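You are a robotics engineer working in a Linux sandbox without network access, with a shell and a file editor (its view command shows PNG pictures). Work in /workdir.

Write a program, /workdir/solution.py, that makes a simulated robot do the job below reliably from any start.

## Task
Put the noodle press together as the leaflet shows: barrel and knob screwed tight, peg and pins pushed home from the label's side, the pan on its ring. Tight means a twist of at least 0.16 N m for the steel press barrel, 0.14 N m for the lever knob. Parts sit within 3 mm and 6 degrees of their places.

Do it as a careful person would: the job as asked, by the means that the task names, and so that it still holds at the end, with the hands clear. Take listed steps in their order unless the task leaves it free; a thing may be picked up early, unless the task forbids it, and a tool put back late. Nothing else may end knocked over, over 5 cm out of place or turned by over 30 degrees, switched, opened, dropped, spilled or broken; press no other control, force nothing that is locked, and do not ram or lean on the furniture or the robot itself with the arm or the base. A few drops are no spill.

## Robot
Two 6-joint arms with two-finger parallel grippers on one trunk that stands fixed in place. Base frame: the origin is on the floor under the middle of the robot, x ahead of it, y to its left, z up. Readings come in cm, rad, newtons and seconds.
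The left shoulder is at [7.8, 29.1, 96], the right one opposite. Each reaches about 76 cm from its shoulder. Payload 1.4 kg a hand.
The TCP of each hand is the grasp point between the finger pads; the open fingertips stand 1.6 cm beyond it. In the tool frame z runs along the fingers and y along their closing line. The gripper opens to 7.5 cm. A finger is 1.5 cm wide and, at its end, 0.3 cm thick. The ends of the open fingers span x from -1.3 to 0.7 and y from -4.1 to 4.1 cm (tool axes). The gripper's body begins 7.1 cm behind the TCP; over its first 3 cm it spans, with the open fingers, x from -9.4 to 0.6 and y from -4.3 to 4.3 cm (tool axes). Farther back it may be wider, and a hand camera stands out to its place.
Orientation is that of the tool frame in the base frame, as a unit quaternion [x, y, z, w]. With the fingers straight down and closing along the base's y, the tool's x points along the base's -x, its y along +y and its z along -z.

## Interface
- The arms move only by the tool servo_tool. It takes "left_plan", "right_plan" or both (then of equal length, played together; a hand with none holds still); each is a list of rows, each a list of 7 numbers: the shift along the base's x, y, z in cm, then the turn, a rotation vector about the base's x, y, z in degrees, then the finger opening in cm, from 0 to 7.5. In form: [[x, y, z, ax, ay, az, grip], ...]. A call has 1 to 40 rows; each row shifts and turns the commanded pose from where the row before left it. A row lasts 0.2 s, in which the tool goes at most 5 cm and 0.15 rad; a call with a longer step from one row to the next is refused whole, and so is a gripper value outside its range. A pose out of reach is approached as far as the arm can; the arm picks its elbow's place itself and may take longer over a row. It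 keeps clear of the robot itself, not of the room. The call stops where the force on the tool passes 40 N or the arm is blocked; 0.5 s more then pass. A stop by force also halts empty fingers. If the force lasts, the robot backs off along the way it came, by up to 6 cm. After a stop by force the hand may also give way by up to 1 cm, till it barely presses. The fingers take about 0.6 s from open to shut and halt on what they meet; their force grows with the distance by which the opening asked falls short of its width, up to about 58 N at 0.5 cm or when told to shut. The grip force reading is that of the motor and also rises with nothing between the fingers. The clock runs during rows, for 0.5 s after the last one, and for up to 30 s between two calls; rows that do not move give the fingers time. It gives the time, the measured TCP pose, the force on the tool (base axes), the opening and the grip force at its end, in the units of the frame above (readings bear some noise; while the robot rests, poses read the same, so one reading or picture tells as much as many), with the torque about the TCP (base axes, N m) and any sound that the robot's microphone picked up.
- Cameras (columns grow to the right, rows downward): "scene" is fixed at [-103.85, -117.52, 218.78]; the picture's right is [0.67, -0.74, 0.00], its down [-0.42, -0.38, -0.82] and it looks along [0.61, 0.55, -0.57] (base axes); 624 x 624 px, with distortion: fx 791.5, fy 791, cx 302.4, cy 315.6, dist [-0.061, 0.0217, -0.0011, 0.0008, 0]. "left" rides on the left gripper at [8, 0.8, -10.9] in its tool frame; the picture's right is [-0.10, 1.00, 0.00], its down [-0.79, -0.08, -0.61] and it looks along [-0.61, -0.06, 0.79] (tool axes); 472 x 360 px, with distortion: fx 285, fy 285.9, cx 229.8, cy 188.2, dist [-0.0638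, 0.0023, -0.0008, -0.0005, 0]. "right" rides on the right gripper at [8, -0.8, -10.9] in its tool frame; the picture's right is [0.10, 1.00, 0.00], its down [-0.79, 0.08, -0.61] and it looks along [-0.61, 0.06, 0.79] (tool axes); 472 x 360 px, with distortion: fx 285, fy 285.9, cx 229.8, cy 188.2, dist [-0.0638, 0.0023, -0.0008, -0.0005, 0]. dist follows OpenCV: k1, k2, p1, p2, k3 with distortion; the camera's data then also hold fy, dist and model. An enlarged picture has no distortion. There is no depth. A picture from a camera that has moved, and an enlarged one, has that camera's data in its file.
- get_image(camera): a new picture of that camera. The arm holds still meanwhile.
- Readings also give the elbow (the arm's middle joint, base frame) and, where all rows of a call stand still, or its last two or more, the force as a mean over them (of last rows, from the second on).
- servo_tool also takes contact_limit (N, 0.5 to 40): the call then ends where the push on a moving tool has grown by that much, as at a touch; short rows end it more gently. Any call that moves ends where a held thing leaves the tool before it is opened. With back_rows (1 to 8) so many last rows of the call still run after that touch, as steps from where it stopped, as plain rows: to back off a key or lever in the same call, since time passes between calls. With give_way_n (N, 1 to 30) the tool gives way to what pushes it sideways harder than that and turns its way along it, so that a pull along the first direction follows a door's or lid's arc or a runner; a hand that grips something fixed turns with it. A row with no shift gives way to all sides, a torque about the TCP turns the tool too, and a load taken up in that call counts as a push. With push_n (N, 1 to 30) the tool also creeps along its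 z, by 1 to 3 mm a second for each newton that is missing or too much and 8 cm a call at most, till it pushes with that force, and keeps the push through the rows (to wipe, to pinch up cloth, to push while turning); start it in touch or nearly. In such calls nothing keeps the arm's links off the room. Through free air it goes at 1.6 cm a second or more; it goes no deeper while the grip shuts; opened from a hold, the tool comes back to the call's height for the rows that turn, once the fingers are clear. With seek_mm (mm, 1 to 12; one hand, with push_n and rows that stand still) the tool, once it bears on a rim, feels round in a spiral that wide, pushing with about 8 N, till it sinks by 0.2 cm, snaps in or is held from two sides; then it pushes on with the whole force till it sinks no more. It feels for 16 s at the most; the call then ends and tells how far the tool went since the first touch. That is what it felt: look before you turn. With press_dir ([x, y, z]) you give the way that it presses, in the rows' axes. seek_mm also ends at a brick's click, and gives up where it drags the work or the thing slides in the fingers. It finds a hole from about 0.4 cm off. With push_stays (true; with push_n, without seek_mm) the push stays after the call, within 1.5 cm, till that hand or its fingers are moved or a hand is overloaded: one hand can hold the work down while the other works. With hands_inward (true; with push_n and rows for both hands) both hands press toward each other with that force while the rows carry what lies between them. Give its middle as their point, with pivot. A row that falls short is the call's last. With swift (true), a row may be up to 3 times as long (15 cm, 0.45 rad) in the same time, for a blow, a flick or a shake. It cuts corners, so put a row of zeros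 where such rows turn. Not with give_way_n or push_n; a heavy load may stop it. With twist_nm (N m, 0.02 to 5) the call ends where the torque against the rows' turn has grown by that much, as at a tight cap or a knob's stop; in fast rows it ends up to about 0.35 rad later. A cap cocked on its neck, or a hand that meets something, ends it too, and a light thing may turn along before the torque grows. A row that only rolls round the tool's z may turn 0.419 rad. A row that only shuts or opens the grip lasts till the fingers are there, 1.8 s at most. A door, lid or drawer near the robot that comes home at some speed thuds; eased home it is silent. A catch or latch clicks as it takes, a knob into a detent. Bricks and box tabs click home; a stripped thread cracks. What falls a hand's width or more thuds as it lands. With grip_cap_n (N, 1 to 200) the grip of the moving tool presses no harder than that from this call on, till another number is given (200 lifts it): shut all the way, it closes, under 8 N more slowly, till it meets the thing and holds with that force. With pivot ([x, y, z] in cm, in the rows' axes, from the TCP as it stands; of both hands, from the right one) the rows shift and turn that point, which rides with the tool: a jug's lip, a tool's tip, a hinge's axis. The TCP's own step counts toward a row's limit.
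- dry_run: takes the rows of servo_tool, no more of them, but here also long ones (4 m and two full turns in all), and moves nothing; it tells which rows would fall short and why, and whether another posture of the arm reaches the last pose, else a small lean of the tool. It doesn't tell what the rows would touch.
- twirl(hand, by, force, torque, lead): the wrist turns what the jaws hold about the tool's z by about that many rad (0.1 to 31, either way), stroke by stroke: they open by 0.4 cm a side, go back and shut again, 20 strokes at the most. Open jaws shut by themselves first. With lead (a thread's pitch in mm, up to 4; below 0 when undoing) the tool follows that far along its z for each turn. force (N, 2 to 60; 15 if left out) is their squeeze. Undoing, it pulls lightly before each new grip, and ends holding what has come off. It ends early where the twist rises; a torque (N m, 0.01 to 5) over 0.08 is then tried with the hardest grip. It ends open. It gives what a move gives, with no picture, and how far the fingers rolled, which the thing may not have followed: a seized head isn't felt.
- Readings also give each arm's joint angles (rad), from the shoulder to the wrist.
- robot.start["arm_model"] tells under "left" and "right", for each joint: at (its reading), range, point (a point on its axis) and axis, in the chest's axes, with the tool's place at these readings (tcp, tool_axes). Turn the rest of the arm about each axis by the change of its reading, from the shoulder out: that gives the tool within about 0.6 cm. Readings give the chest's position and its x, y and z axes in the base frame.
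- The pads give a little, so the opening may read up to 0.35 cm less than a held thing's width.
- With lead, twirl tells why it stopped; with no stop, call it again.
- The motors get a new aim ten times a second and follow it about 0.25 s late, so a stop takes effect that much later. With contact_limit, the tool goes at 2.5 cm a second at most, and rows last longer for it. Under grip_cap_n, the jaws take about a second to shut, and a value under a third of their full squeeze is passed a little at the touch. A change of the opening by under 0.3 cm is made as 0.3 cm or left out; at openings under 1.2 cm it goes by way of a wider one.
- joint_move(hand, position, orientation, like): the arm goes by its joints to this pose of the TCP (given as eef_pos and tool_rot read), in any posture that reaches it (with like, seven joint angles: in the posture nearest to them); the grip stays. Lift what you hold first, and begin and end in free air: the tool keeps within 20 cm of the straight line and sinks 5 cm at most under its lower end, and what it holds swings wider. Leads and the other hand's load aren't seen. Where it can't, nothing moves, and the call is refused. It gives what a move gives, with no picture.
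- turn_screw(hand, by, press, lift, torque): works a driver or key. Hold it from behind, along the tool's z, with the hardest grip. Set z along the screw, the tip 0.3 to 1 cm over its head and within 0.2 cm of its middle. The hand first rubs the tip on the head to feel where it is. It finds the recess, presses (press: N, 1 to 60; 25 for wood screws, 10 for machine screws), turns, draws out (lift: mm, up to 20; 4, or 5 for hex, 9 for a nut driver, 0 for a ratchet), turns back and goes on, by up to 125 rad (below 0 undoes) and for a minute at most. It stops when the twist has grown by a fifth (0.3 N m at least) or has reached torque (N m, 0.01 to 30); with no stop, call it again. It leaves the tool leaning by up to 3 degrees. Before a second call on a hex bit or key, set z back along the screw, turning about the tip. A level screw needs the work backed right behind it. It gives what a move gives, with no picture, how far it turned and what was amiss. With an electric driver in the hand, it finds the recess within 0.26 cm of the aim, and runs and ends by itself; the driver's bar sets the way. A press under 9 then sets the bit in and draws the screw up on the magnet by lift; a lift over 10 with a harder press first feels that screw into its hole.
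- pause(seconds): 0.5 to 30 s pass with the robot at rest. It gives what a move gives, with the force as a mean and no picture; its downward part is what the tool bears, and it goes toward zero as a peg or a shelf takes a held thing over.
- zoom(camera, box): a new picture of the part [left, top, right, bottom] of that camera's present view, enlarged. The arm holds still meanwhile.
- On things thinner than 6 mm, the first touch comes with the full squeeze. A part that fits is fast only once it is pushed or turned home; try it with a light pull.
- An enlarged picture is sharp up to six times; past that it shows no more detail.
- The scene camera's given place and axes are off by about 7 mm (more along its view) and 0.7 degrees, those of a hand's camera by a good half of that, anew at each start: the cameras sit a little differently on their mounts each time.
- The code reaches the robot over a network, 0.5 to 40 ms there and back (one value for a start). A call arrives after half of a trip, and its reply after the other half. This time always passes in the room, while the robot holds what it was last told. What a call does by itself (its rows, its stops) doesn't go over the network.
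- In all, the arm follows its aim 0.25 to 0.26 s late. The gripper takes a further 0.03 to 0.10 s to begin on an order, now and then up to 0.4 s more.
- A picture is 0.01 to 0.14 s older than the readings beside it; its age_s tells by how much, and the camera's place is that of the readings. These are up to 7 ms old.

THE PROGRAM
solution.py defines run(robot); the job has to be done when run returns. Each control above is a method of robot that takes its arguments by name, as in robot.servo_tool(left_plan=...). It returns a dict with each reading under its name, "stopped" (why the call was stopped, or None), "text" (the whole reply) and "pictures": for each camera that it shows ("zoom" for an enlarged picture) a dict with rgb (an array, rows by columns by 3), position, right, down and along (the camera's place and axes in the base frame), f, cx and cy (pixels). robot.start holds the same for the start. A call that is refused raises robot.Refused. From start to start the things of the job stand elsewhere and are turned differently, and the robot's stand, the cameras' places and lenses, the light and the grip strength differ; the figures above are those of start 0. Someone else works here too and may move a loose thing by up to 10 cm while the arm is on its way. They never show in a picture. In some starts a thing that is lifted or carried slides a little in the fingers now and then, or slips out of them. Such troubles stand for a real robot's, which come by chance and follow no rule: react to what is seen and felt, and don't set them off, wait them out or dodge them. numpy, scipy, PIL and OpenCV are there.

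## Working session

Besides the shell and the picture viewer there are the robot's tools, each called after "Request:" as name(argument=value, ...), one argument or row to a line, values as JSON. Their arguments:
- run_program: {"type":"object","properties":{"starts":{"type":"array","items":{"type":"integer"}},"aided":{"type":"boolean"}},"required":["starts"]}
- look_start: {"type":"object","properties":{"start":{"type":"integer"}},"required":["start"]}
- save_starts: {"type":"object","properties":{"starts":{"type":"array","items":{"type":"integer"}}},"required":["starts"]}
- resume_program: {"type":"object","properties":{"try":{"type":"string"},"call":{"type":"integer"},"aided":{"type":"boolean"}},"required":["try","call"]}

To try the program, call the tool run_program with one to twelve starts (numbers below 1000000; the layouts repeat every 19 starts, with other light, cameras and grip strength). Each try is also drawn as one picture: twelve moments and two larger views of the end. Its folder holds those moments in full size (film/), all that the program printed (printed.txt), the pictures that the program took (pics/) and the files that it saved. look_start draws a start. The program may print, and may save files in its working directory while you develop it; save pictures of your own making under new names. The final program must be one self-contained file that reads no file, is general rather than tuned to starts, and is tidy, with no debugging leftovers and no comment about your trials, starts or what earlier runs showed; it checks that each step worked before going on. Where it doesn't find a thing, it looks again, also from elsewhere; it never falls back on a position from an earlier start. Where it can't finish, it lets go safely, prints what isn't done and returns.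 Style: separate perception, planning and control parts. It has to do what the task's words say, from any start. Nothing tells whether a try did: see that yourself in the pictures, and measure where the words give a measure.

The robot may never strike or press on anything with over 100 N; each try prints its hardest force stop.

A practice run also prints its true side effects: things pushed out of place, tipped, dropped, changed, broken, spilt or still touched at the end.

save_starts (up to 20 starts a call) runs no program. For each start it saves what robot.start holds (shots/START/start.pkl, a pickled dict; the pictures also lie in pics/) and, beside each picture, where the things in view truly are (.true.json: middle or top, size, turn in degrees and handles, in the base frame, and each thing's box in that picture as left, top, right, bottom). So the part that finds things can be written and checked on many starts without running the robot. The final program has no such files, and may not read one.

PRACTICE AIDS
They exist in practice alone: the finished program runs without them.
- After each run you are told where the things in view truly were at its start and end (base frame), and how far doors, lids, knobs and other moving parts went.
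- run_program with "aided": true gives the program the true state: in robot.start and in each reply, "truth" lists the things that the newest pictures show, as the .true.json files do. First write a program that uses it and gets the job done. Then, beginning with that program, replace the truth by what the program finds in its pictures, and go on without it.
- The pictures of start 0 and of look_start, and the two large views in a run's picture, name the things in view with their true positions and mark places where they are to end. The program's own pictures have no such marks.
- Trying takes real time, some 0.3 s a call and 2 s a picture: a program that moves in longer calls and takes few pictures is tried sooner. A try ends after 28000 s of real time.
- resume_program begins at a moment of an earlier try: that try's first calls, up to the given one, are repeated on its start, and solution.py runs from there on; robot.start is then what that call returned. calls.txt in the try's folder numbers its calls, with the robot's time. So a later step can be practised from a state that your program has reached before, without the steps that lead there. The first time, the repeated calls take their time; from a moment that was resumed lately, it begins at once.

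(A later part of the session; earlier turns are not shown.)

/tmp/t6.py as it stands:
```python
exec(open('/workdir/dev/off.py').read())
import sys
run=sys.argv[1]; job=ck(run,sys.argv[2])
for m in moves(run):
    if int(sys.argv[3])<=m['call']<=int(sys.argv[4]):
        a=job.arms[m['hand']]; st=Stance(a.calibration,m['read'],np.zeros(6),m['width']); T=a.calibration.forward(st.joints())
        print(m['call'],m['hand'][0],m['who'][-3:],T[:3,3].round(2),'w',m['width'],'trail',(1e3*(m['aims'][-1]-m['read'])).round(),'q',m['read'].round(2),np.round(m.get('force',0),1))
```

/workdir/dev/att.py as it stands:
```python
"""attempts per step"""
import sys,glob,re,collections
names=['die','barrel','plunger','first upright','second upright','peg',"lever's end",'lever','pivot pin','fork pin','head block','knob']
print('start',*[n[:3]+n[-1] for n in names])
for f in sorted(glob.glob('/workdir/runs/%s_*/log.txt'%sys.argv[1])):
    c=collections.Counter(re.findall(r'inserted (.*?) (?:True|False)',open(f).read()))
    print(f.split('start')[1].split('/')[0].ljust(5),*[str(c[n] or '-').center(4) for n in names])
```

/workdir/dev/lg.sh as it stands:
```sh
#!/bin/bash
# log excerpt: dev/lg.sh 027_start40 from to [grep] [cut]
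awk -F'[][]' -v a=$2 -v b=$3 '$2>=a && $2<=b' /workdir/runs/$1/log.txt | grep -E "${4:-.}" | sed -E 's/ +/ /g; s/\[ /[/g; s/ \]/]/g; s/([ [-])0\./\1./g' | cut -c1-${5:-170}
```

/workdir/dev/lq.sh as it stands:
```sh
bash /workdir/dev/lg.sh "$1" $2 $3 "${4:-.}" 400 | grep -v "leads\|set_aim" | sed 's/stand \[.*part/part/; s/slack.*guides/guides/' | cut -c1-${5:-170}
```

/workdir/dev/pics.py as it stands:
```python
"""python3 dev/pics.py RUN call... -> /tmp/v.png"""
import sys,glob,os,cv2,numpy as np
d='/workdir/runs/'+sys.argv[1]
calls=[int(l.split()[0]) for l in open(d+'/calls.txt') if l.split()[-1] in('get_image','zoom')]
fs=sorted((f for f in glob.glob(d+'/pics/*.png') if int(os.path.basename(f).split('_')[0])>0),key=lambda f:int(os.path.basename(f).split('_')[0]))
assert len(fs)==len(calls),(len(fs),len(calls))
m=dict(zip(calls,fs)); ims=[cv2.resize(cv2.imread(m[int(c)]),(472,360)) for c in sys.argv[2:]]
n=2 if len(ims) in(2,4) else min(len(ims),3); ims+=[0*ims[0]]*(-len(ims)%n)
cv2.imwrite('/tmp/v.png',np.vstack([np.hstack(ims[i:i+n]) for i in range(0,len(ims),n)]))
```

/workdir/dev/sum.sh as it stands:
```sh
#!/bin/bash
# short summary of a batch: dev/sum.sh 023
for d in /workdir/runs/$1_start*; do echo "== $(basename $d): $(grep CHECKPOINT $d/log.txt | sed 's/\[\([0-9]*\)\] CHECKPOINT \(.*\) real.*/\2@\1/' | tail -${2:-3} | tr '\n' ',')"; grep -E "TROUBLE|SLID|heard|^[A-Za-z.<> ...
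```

```bash
cd /workdir; bash dev/sum.sh 049 1 14 130 | grep -vE "^$|SLID" | head -60; python3 dev/att.py 049; ls runs/049_start122/film | tail -4
```

```text
== 049_start117: pan@1240,
[1137] TROUBLE the pivot pin is off its seat
== 049_start118: pan@1191,
[336] TROUBLE the upright is not where it was
[691] TROUBLE missed the pin
== 049_start119: pan@1069,
[112] TROUBLE the stand is not where it was
== 049_start120: pan@1192,
[145] TROUBLE the barrel is not where it was
== 049_start121: pan@1361,
[496] TROUBLE the lever is not where it was
[1032] TROUBLE stopped in row 6 (left hand): the held thing left the tool; the commanded pose is now the measured one
== 049_start122: pan@1162,
[130] TROUBLE the stand is not where it was
== 049_start123: pan@1182,
[604] TROUBLE the lever is not where it was
== 049_start124: pan@1112,
[184] TROUBLE the leaflet is not where it was
[1025] TROUBLE the pivot pin is off its seat
== 049_start125: pivot pin@938,
[634] TROUBLE missed the pin
[668] TROUBLE stopped in row 1 (right hand): the force on the tool passed its limit at 40 N (the readings are from after the stop)
[843] !! ['heard: thud, thud, thud, thud'] None
[938] TROUBLE can't find the pin
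[1069] TROUBLE can't find the pin
[1196] TROUBLE can't find the pin
[1324] TROUBLE can't find the pin
[1452] TROUBLE can't find the pin
[1578] TROUBLE can't find the pin
[1707] TROUBLE can't find the pin
[1845] TROUBLE can't find the pin
[1973] TROUBLE can't find the pin
[2102] TROUBLE can't find the pin
<run_path>.Stuck: can't find the pin
== 049_start126: pan@1004,
== 049_start127: pan@1174,
[120] TROUBLE the stand is not where it was
[678] TROUBLE the pin has moved
== 049_start128: pan@1293,
[256] TROUBLE the stand is not where it was
[295] TROUBLE the stand is not where it was
start diee barl plur firt sect pegg levd levr pivn forn heak knob
117    1    1    6    1    1    1    1    1    2    1    1    1  
118    1    1    1    1    1    1    1    1    1    1    1    1  
119    1    1    1    1    1    1    1    1    1    1    1    1  
120    2    1    1    1    1    2    1    1    1    1    1    1  
121    1    1    1    1    1    1    6    2    4    1    1    1  
122    1    1    1    1    1    1    1    1    1    1    2    2  
123    1    1    1    1    3    1    1    1    1    1    1    1  
124    1    1    1    2    1    1    1    1    2    1    1    1  
125    1    1    1    1    1    1    1    1    1    -    -    -  
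126    1    1    1    1    1    1    1    1    1    1    1    1  
127    1    1    1    2    2    1    1    1    1    1    2    1  
128    1    1    1    1    1    1    2    1    1    1    1    1  
08_1278s.png
09_1492s.png
10_1843s.png
11_2097s.png
```

```bash
cd /workdir && bash dev/lq.sh 049_start125 615 940 | cut -c1-190 | grep -E "refind|grip|relay|fetch|TROUBLE|found|search|CHECK|hold|SLID|!!|pull|GIVEN|paint"; grep '!!' runs/049_start125/log.txt | cut -c1-200; ls runs/049_start125 | grep -E "fit_0(6[2-9]|7[0-2]|8[3-5])" | tr '\n' ' '; python3 - <<'E'
import cv2,numpy as np
ims=[cv2.imread('/workdir/runs/049_start%d/film.png'%s)[600:1000,120:520] for s in (122,126,118)]
cv2.imwrite('/tmp/v.png',np.hstack(ims))
E
```

```text
[627] CHECKPOINT lever real 1242 s
[627] relay pin right [48.49 3.83 2.88] 4.71 .0
[629] refind pin .62 113 [.26 .11 -.1 .02]
[629] paint pin .7 2285 .62
[632] grip pin right .0 [-.7 .01 -.3 -. .02 .]
[634] TROUBLE missed the pin
[635] search ['pin'] 3
[657] found [('barrel', array([36.71, 21.32, -2.75]), np.float64(1.0)), ('pin', array([51.54, -30.2 , -.14]), np.float64(0.99))]
[657] relay pin right [43.17 .49 2.48] 7.26 .7
[659] refind pin .57 109 [.21 .18 -.04 .02]
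[659] refind pin .58 109 [.21 .19 -.05 .02]
[659] refind pin .58 109 [.21 .19 -.05 .02]
[659] paint pin .78 2346 .57
[668] !! [] stopped in row 1 (right hand): the force on the tool passed its limit at 40 N (the readings are from after the stop); the commanded pose is now the measured o
[668] TROUBLE stopped in row 1 (right hand): the force on the tool passed its limit at 40 N (the readings are from after the stop); the commanded pose is now the measured
[669] search ['pin', 'stand'] 3
[692] found [('barrel', array([36.72, 21.29, -2.75]), np.float64(1.0)), ('pin', array([51.54, -30.2 , -.14]), np.float64(0.99))]
[692] search ['pin'] 4
[722] found [('barrel', array([36.72, 21.29, -2.75]), np.float64(1.0)), ('pin', array([51.54, -30.2 , -.14]), np.float64(0.99))]
[722] search ['pin'] 9
[787] found [('barrel', array([36.72, 21.29, -2.75]), np.float64(1.0)), ('pin', array([51.54, -30.2 , -.14]), np.float64(0.99))]
[787] search ['pin'] 9
[842] found [('barrel', array([36.72, 21.29, -2.75]), np.float64(1.0)), ('pin', array([51.54, -30.2 , -.14]), np.float64(0.99))]
[842] GIVEN UP ['pin']
[842] relay pin right [43.36 8.55 -1.05] 4.98 .0
[843] !! ['heard: thud, thud, thud, thud'] None
[844] refind pin .65 68 [-.03 .04 -.07 .01]
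[844] paint pin .72 1212 .65
[850] grip pin right 1.42 [-.09 .07 -.12 . . -.]
[853] hold pin .87 .51 [-.26 -.01 .44 -. . -.] down [.43 . .9]
[860] refind pin .72 68 [-.17 .12 -.06 -.02]
[860] paint pin .84 1189 .72
[860] fetch pivot pin left 3.42 [. .64 -.77] eye 79
[867] refind pin .65 99 [-.23 -.44 -.02 -.]
[867] paint pin .69 1946 .65
[870] grip pin left 1.45 [-.2 .26 .04 .01 . .]
[881] hold pin .62 .56 [-.23 -.05 .5 .01 .01 -.01] down [-.32 .86 .39]
[938] CHECKPOINT pivot pin real 1916 s
[938] TROUBLE can't find the pin
[939] search ['pin'] 3
[253] !! [] stopped in row 24 (left hand): the torque grew by the amount asked; the commanded pose is now the measured one
[668] !! [] stopped in row 1 (right hand): the force on the tool passed its limit at 40 N (the readings are from after the stop); the commanded pose is now the measured one
[843] !! ['heard: thud, thud, thud, thud'] None
fit_0627_lever.jpg fit_0629_pin.jpg fit_0647_pin.jpg fit_0657_pin.jpg fit_0659_pin.jpg fit_0692_pin.jpg fit_0692_stand.jpg fit_0722_pin.jpg fit_0842_pin.jpg fit_0844_pin.jpg 
```

View /tmp/v.png

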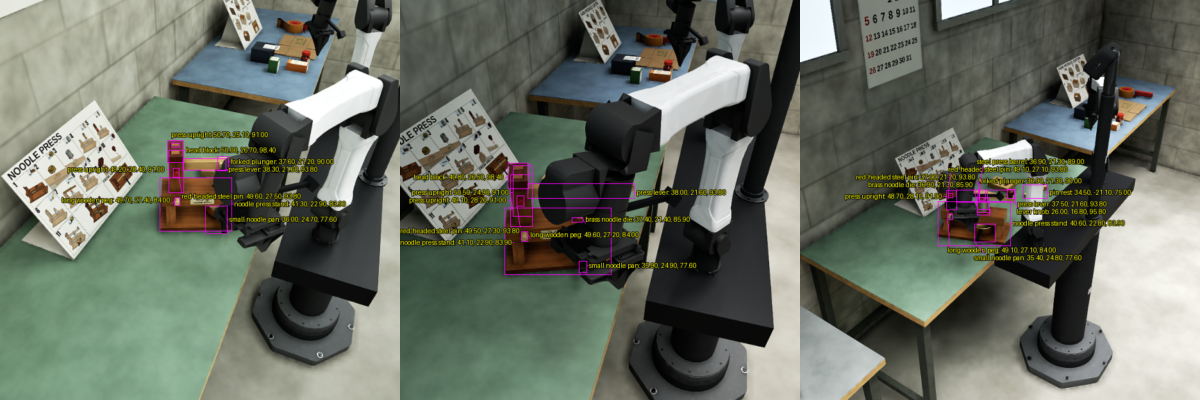

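```bash
cd /workdir && python3 /tmp/t6.py 049_start125 lever 628 634 | cut -c1-230;python3 /tmp/t6.py 049_start125 lever 658 669 | cut -c1-230; echo; bash dev/lq.sh 049_start118 680 695 | cut -c1-150| grep -E "refind|grip|relay|fetch";  python3 /tmp/t6.py 049_start118 lever 684 691 | cut -c1-230; python3 dev/pics.py 049_start125 629 659
```

```text
628 r ['go', 'travel', 'follow'] [ 58.96 -30.48  81.07] w 3.8 trail [ -2.  26. -25.  12.   4.  13.] q [-0.03  0.96  1.09  0.7   1.39 -0.38] [-9.9  0.3 -0.3]
630 r ['close_on', 'glide', 'follow'] [ 60.75 -29.12  78.49] w 3.8 trail [  7.  32. -29.  -7. -12. -11.] q [-0.01  1.07  0.99  0.68  1.38 -0.38] [-10.5  -0.1   0.5]
631 r ['close_on', 'glide', 'follow'] [ 61.4  -28.62  75.9 ] w 3.8 trail [  8.  37. -46.   5.  10.  11.] q [ 0.    1.16  0.93  0.66  1.38 -0.37] [-12.5   0.1   1.9]
632 r ['grip', 'close_on', 'set_grip'] [ 62.08 -28.66  76.23] w 0.0 trail [  8.  26. -14.   3.   6.   7.] q [ 0.    1.17  0.9   0.66  1.38 -0.37] [-11.1  -0.3   1. ]
633 r ['grip', 'close_on', 'set_grip'] [ 62.09 -28.66  76.24] w 3.8 trail [  8.  26. -14.   3.   8.   9.] q [ 0.    1.17  0.9   0.66  1.38 -0.37] [-5.9 -0.4  1.3]
634 r ['close_on', 'glide', 'follow'] [ 59.32 -29.74  79.92] w 3.8 trail [ -5. -34.  15.  15.  -9. -14.] q [-0.02  1.02  1.03  0.72  1.37 -0.39] [ 9.7  0.3 -1. ]
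658 r ['go', 'travel', 'follow'] [ 21.46 -12.66  80.47] w 3.8 trail [  2. -24.  10.  -1. -18.   6.] q [ 0.57  0.25  2.35  0.6   0.98 -0.96] [ 4.  -0.2 -1. ]
660 r ['close_on', 'glide', 'follow'] [ 20.39 -11.35  77.78] w 3.8 trail [  4.  13.   6.  -0. -17.   6.] q [ 0.64  0.34  2.38  0.47  0.97 -0.91] [ 0.9 -1.7  3. ]
661 r ['close_on', 'glide', 'follow'] [ 19.59 -10.48  76.33] w 3.8 trail [ 12.  22.  18. -45. -17.   9.] q [ 0.68  0.4   2.39  0.38  0.97 -0.85] [ 3.6 -3.   7.3]
662 r ['close_on', 'settle', 'follow'] [ 19.59 -10.46  76.32] w 3.8 trail [ 17.  32.   8. -42. -12.   0.] q [ 0.69  0.4   2.39  0.38  0.97 -0.84] [ 2.7 -3.7  8.3]
663 r ['close_on', 'settle', 'follow'] [ 19.57 -10.44  76.31] w 3.77 trail [ 22.  40.   8. -54. -12.  -6.] q [ 0.69  0.4   2.39  0.38  0.97 -0.84] [ 2.8 -5.8 12.8]
664 r ['close_on', 'settle', 'follow'] [ 19.57 -10.41  76.27] w 3.77 trail [ 25.  46.   8. -63. -11. -23.] q [ 0.69  0.4   2.39  0.38  0.97 -0.84] [ 2.3 -7.6 16.5]
665 r ['close_on', 'settle', 'follow'] [ 19.6  -10.43  76.25] w 3.77 trail [ 17.  55.   8. -68. -26. -32.] q [ 0.69  0.4   2.39  0.38  0.97 -0.84] [ 0.2 -6.2 19.3]
666 r ['close_on', 'settle', 'follow'] [ 19.58 -10.41  76.25] w 3.77 trail [ 26.  60.  10. -72. -17. -35.] q [ 0.69  0.4   2.39  0.38  0.97 -0.84] [ 0.  -8.2 20.2]
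667 r ['close_on', 'settle', 'follow'] [ 19.61 -10.43  76.25] w 3.74 trail [ 16.  62.  20. -89. -34. -37.] q [ 0.69  0.41  2.38  0.39  0.97 -0.85] [ 0.8 -7.1 21.3]
668 r ['grip', 'close_on', 'set_grip'] [19.84 -9.85 76.07] w 2.26 trail [ 21.  47.  25. -66.  -4. -21.] q [ 0.68  0.42  2.37  0.37  0.94 -0.87] [ 0.9 -6.2 19.6]
669 l ['persist', 'recover', 'relax'] [ 21.98  51.95 101.43] w 2.64 trail [ 2.  2. -5.  0.  2.  2.] q [-0.95  0.    1.66  1.24  1.59  0.02] [-1.1 -2.1 -1.5]
669 r ['persist', 'recover', 'relax'] [19.75 -9.87 76.04] w 1.45 trail [  6.  27.   1. -26. -17. -18.] q [ 0.69  0.42  2.37  0.37  0.95 -0.87] [-1.4 -1.3  5.2]

[680] refind pin .56 109 [.18 .23 -.1 -.]
[680] refind pin .56 109 [.19 .23 -.1 -.]
[680] refind pin .56 109 [.19 .23 -.1 -.]
[689] grip pin right .0 [.12 -.49 .33 -.03 -.01 -.03]
684 r ['close_on', 'settle', 'follow'] [ 43.72 -12.74  76.27] w 3.82 trail [  6.  55. -12. -66. -29. -22.] q [ 0.4   0.54  2.19 -0.08  1.26 -1.14] [-9.2 -6.7 15.2]
685 r ['close_on', 'settle', 'follow'] [ 43.72 -12.73  76.25] w 3.82 trail [  6.  65. -12. -76. -36. -27.] q [ 0.4   0.54  2.19 -0.08  1.26 -1.14] [-10.5  -6.4  16.9]
686 r ['close_on', 'settle', 'follow'] [ 43.72 -12.73  76.24] w 3.82 trail [  8.  74. -12. -78. -37. -27.] q [ 0.4   0.54  2.19 -0.08  1.26 -1.14] [-12.8  -7.7  20.2]
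687 r ['close_on', 'settle', 'follow'] [ 43.72 -12.74  76.23] w 3.82 trail [  9.  76. -12. -80. -38. -21.] q [ 0.4   0.54  2.19 -0.08  1.25 -1.14] [-12.5  -8.5  21.7]
688 r ['close_on', 'settle', 'follow'] [ 43.72 -12.75  76.23] w 3.82 trail [  8.  79. -12. -80. -44. -30.] q [ 0.39  0.54  2.19 -0.08  1.25 -1.14] [-11.9  -8.   20.5]
689 r ['grip', 'close_on', 'set_grip'] [ 43.8  -12.07  75.58] w 0.0 trail [  5.  50.  -8. -47. -16. -19.] q [ 0.4   0.57  2.18 -0.11  1.22 -1.15] [-9.4 -5.4 15.6]
690 r ['grip', 'close_on', 'set_grip'] [ 45.28 -12.03  76.42] w 3.78 trail [ 10.  55.  -1.  -3. -33. -13.] q [ 0.39  0.57  2.18 -0.16  1.24 -1.16] [ 1.1 -0.6  1.4]
691 r ['close_on', 'glide', 'follow'] [ 42.28 -14.62  79.69] w 3.82 trail [ -7. -22.  10.  22.  -9.  -9.] q [ 0.35  0.38  2.26  0.03  1.22 -1.21] [ 4.2  2.7 -3. ]
```

View /tmp/v.png

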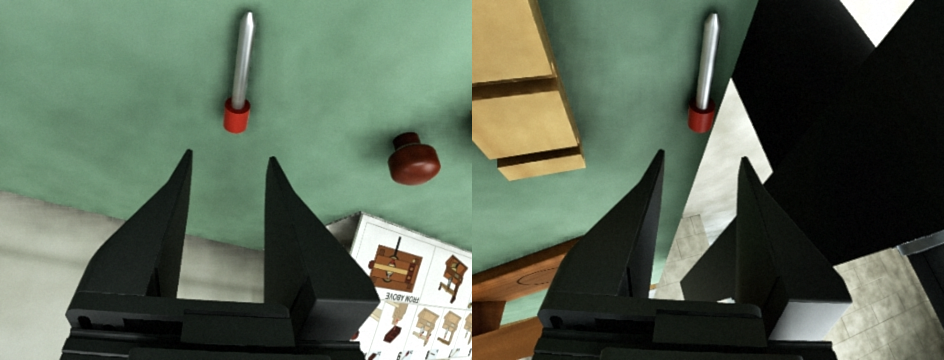

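```bash
cd /workdir && cat src/f_control.py
```

```text
# ======================================================================================
# Control
# ======================================================================================

STIFFNESS = np.array([80.0, 80.0, 80.0, 10.0, 10.0, 10.0])
DEAD_BAND = np.array([0.006, 0.020, 0.014, 0.016, 0.016, 0.011])
JOINT_SETS = np.array(list(itertools.product((0.0, 1.0), repeat=6)))[1:]


class Arm:
    """One arm's state. Each joint trails its aim by a bias and, either way, by its friction.

    The doubt that the robot's commanded pose still matches the aim grows with each move."""

    def __init__(self, hand, reply):
        self.hand, self.calibration = hand, Calibration(hand)
        self.bias, self.friction, self.heading = np.zeros(6), DEAD_BAND.copy(), np.zeros(6)
        self.grip, self.aim, self.pressing, self.trail = 7.5, None, np.zeros(6), []
        self.held, self.held_width, self.weight, self.doubt = None, 0.0, 0.0, 0.0
        self.tool_read = self.read = self.width = self.stance = None
        self.note(reply)
        self.camera = inv(forward(hand, self.read)) @ camera_pose(reply["pictures"][hand])

    def note(self, reply):
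        hand = self.hand
        tool = frame(Rotation.from_quat(reply[hand + "_tool_rot"]).as_matrix(), reply[hand + "_eef_pos"])
        self.width, self.torque = reply[hand + "_grip_width"], np.array(reply[hand + "_torque"])
        self.force = np.array(reply.get(hand + "_mean force", reply[hand + "_contact_force"]))
        read, trust = np.delete(reply[hand + "_joint angles"], 2), np.repeat([0.07, 1.0], 3)
        slopes = jacobian(hand, read) * trust[:, None]
        miss = pose_error(forward(hand, read), tool) * trust
        self.read, self.tool_read = read + np.linalg.solve(slopes.T @ slopes + 0.7 * np.eye(6), slopes.T @ miss), tool
        if self.aim is None:
            self.aim = self.read.copy()
        self.stance = Stance(self.calibration, self.read, self.strain(), self.width)

    def strain(self):
        return np.clip(2 * (self.aim - self.read - self.bias) / self.friction, -1, 1)

    def joints(self):
        return self.stance.joints()

    def tool(self):
        return self.calibration.forward(self.joints())

    def holds(self):
        return self.width > 0.3 * self.held_width

    def yield_to(self, q, force, torque=np.zeros(3), point=np.zeros(3)):
        """How far the aims have to lead for the tool to exert a force (N) and torque (N m)."""
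        return jacobian(self.hand, q, point).T @ np.r_[np.asarray(force) / 100, torque] / STIFFNESS

    def wrench(self, force, point):
        """A force at a point on the tool, as a force and a torque about the TCP."""
        return np.r_[force, np.cross(self.tool()[:3, :3] @ point, force) / 100]

    def lead(self, q):
        """What the aims need beyond friction to keep the arm at q with its load."""
        if self.held is None:
            return self.bias
        middle = apply(self.held.local(), self.held.shape.middle)
        return self.bias + self.yield_to(q, self.weight * Z, point=middle)

    def aims_along(self, path, wrenches=np.zeros(6), ease=False):
        """Aims for rows of true joint angles and of wrenches.

        A joint that need not move keeps its aim, or is eased so that it does not break loose by itself."""
        aims, aim, reached = [], self.aim - self.pressing, self.joints()
        if ease:
            aim = np.clip(aim, self.rest_aim() - 0.55 * self.friction, self.rest_aim() + 0.55 * self.friction)
        wrenches = np.broadcast_to(wrenches, np.shape(path))
        self.heading = np.zeros(6)
        for i, q in enumerate(path):
            ahead = path[min(i + 2, len(path) - 1)] - reached
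            moves = (np.abs(ahead) > 0.0012) | (self.heading * (q - reached) > 0)
            self.heading = np.where(moves, np.sign(np.where(np.abs(q - reached) > 0.002, q - reached, ahead)), self.heading)
            wanted = self.calibration.read_joints(q, self.heading) + self.lead(q) + self.friction * self.heading
            aim, reached = np.where(moves, wanted, aim), np.where(moves, q, reached)
            self.pressing = self.yield_to(q, wrenches[i, :3], wrenches[i, 3:]) if wrenches[i].any() else np.zeros(6)
            aims.append(aim + self.pressing)
        return np.array(aims)

    def learn(self, before):
        """After a move through free air, correct bias and friction by how far the joints trail."""
        trail = self.aim - self.read - self.lead(self.joints()) - self.friction * self.heading
        stuck = np.abs(self.read - before) < 0.0015
        self.doubt += 2.0 * (np.abs(trail * self.heading) > 0.012 + DEAD_BAND).any()
        trail = np.clip(trail + 0.002 * stuck * self.heading, -0.02, 0.02) * np.abs(self.heading)
        self.bias = np.clip(self.bias + 0.45 * trail, -1.5 * DEAD_BAND, 1.5 * DEAD_BAND)
        self.friction = np.clip(self.friction + 0.15 * trail * self.heading, 0.4 * DEAD_BAND, 2 * DEAD_BAND)

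    def rest_aim(self):
        return self.read + self.lead(self.joints())


def rows_between(a, b, grip):
    step = pose_error(a, b)
    count = int(max(norm(step[:3]) / 4.8, norm(step[3:]) / 0.145)) + 1
    return [[*map(float, step[:3] / count), *map(float, step[3:] / count / DEG), float(grip)]] * count


def paced(hand, corners, speed):
    """Joint angles for each row along a path that slows down at its corners."""
    path = []
    for a, b in zip(corners, corners[1:]):
        tools = forward(hand, np.linspace(a, b, 9))
        steps = np.array([pose_error(s, t) for s, t in zip(tools, tools[1:])])
        rows = max(8 * norm(steps[:, :3]).max() / 4.0, 8 * norm(steps[:, 3:]).max() / 0.125, np.abs(b - a).max() / 0.12)
        count = int(rows / speed + 2.5)
        pace = np.minimum(np.minimum(np.arange(count), np.arange(count)[::-1]) + 1, 3)
        path += list(a + np.outer(np.cumsum(pace) / pace.sum(), b - a))


class Rig:
    """The robot: both arms and the cameras."""

    def __init__(self, robot):
        self.robot, self.speed = robot, 1.0
        self.arms = {hand: Arm(hand, robot.start) for hand in HANDS}
        self.scene_mount = Unknown(spread6((0.8, 0.8, 1.5), 0.8))

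    def other(self, arm):
        return self.arms[HANDS[1 - HANDS.index(arm.hand)]]

    def note(self, reply):
        for arm in self.arms.values():
            arm.note(reply)

    def as_picture(self, data, camera):
        stances = {hand: arm.stance for hand, arm in self.arms.items()}
        if camera == "scene":
            return Picture(data, camera, stances, self.scene_mount)
        arm = self.arms[camera]
        return Picture(data, camera, stances, arm.calibration.mount, forward(camera, arm.read))

    def picture(self, camera, box=None):
        if box is None:
            reply, name = self.robot.get_image(camera=camera), camera
        else:
            reply, name = self.robot.zoom(camera=camera, box=[int(v) for v in box]), "zoom"
        return self.as_picture(reply["pictures"][name], camera)

    def close_up(self, picture, point, span=15.0):
        """An enlarged part of a picture that has just been taken, about span cm wide around a point."""
        seen = apply(inv(picture.pose()), point)
        half = np.clip(span / 2 * picture.focal[0] / seen[2], 60, 150) * picture.size / picture.size[0]
        middle = np.clip(picture.project(seen), half, picture.size - half)
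        return self.picture(picture.camera, np.r_[middle - half, middle + half])

    def play(self, aims, rest=0, **stops):
        """Send rows of joint aims to one arm or both. A stop raises Halted."""
        plans = {}
        for arm, joints in aims.items():
            joints = np.clip(np.vstack([arm.aim, joints]), JOINT_LOW + 0.005, JOINT_HIGH - 0.005)
            tools, arm.aim = forward(arm.hand, joints), joints[-1]
            arm.doubt += np.abs(np.diff(joints, axis=0)).max(1).sum() / 6
            plans[arm] = [row for a, b in zip(tools, tools[1:]) for row in rows_between(a, b, arm.grip)]
        length = max(len(rows) for rows in plans.values()) + rest
        for arm, rows in plans.items():
            rows += [[0.0] * 6 + [float(arm.grip)]] * (length - len(rows))
        for i in range(0, length, 40):
            reply = self.robot.servo_tool(**{arm.hand + "_plan": rows[i:i + 40] for arm, rows in plans.items()}, **stops)
            self.note(reply)
            if reply["stopped"]:
                for arm in self.arms.values():
                    arm.aim, arm.pressing, arm.doubt = arm.read.copy(), np.zeros(6), 2.0
                raise Halted(str(reply["stopped"]))

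    def set_aim(self, arm, aim):
        """Rows only shift the commanded pose; a move by the joints sets it outright."""
        tool = forward(arm.hand, aim)
        with contextlib.suppress(self.robot.Refused):
            reply = self.robot.joint_move(hand=arm.hand, position=tool[:3, 3].tolist(), like=np.insert(aim, 2, 0).tolist(),
                                          orientation=Rotation.from_matrix(tool[:3, :3]).as_quat().tolist())
            say("set_aim", arm.hand, (1e3 * (aim - arm.read)).round(), (1e3 * (aim - np.delete(reply[arm.hand + "_joint angles"], 2))).round())
            arm.aim, arm.pressing, arm.doubt = aim, np.zeros(6), 2.0 * bool(reply["stopped"])
            self.note(reply)

    def follow(self, paths, free=True):
        """Move along rows of true joint angles; free says that nothing is being touched."""
        before = {arm: arm.read for arm in paths}
        self.play({arm: arm.aims_along(path, ease=free) for arm, path in paths.items()}, rest=int(free))
        for arm in paths:
            if arm.held and not arm.holds():
                raise Halted("the %s has slipped out" % arm.held.kind)
            if free:
                arm.learn(before[arm])

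    def travel(self, arm, corners):
        """A long move through free air."""
        arm.bias, arm.trail = 0.5 * arm.bias, corners
        if arm.doubt >= 2:
            self.set_aim(arm, arm.rest_aim())
        self.follow({arm: paced(arm.hand, corners, min(self.speed, 0.75 if arm.held else 1.0))})
        if arm.doubt >= 1 and np.abs(arm.joints() - corners[-1]).max() < 0.12:
            self.set_aim(arm, arm.aim)
        if np.abs(arm.joints() - corners[-1]).max() > 0.06:
            raise Halted("the %s arm has not arrived" % arm.hand)

    def line(self, arm, targets, pace=1.2):
        """True joint angles along straight lines of the tool, at most pace cm a row."""
        tools = [arm.tool()]
        for target in targets:
            step = pose_error(tools[-1], target)
            count = int(max(norm(step[:3]), 15 * norm(step[3:])) / pace + 1.5)
            t = np.arange(1, count + 1) / count
            tools += [blend(tools[-1], target, share) for share in 0.6 * t + 0.2 * (1 - np.cos(np.pi * t))]
        path = arm.calibration.inverse(np.array(tools[1:]))
        if np.isnan(path).any():
            raise Stuck("out of the %s arm's reach" % arm.hand)
        return path

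    def glide(self, arm, *targets, pace=1.2, free=True):
        self.follow({arm: self.line(arm, targets, pace)}, free)

    def settle(self, arm, target, point=np.zeros(3), within=0.1, angle=1.0, axis=Z, along=0.15, spin=None, tries=8):
        """Bring a point on the tool to its target by nudging the joints that help most.

        Along an axis, and for the spin about it, other tolerances may hold."""
        scale = np.eye(6) / np.repeat([within, angle * DEG], 3)
        scale[:3, :3] += np.outer(axis, axis) * (1 / along - 1 / within)
        scale[3:, 3:] += np.outer(axis, axis) * (1 / (spin or angle) - 1 / angle) / DEG
        for attempt in range(tries + 4):
            miss = scale @ pose_error(arm.tool(), target, point)
            if norm(miss) < (1 + 0.07 * attempt if attempt < tries else 3) or attempt == tries + 3:
                return norm(miss)
            slopes = scale @ jacobian(arm.hand, arm.joints(), point) * JOINT_SETS[:, None]
            steps = np.linalg.pinv(slopes) @ miss
            jerks = (0.0025 + 0.0015 * (steps * arm.strain() <= 0)) * JOINT_SETS
            expected = norm(miss - (slopes @ steps[..., None])[..., 0]) ** 2 + ((slopes * jerks[:, None]) ** 2).sum((1, 2))
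            expected += 3 * (np.abs(steps) < 0.0015).sum(1, where=JOINT_SETS > 0)
            step = steps[expected.argmin()]
            self.follow({arm: np.linspace(arm.joints(), arm.joints() + step, 2 + int(np.abs(step).max() / 0.03))[1:]})

    def nudge(self, arm, step):
        """Shift the joints' aims, whether or not the joints have followed so far."""
        self.play({arm: arm.aim + np.outer([0.5, 1.0], step)})

    def press(self, moves, **stops):
        """Move along rows of true joint angles against something that takes the given wrenches."""
        self.play({arm: arm.aims_along(path, wrenches) for arm, (path, wrenches) in moves.items()}, rest=1, **stops)

    def set_grip(self, arm, width):
        arm.grip = width
        self.play({arm: [arm.aim]})
        if width > 0 and abs(arm.width - width) > 0.4:
            self.play({arm: [arm.aim]}, rest=2)

    def relax(self, *arms):
        """Take the aims back to where the arms are, so that they press on nothing."""
        self.play({arm: np.linspace(arm.aim, arm.rest_aim(), 3 + int(np.abs(arm.aim - arm.read).max() / 0.05))[1:]
                   for arm in arms})
        for arm in arms:
            arm.pressing = np.zeros(6)
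```

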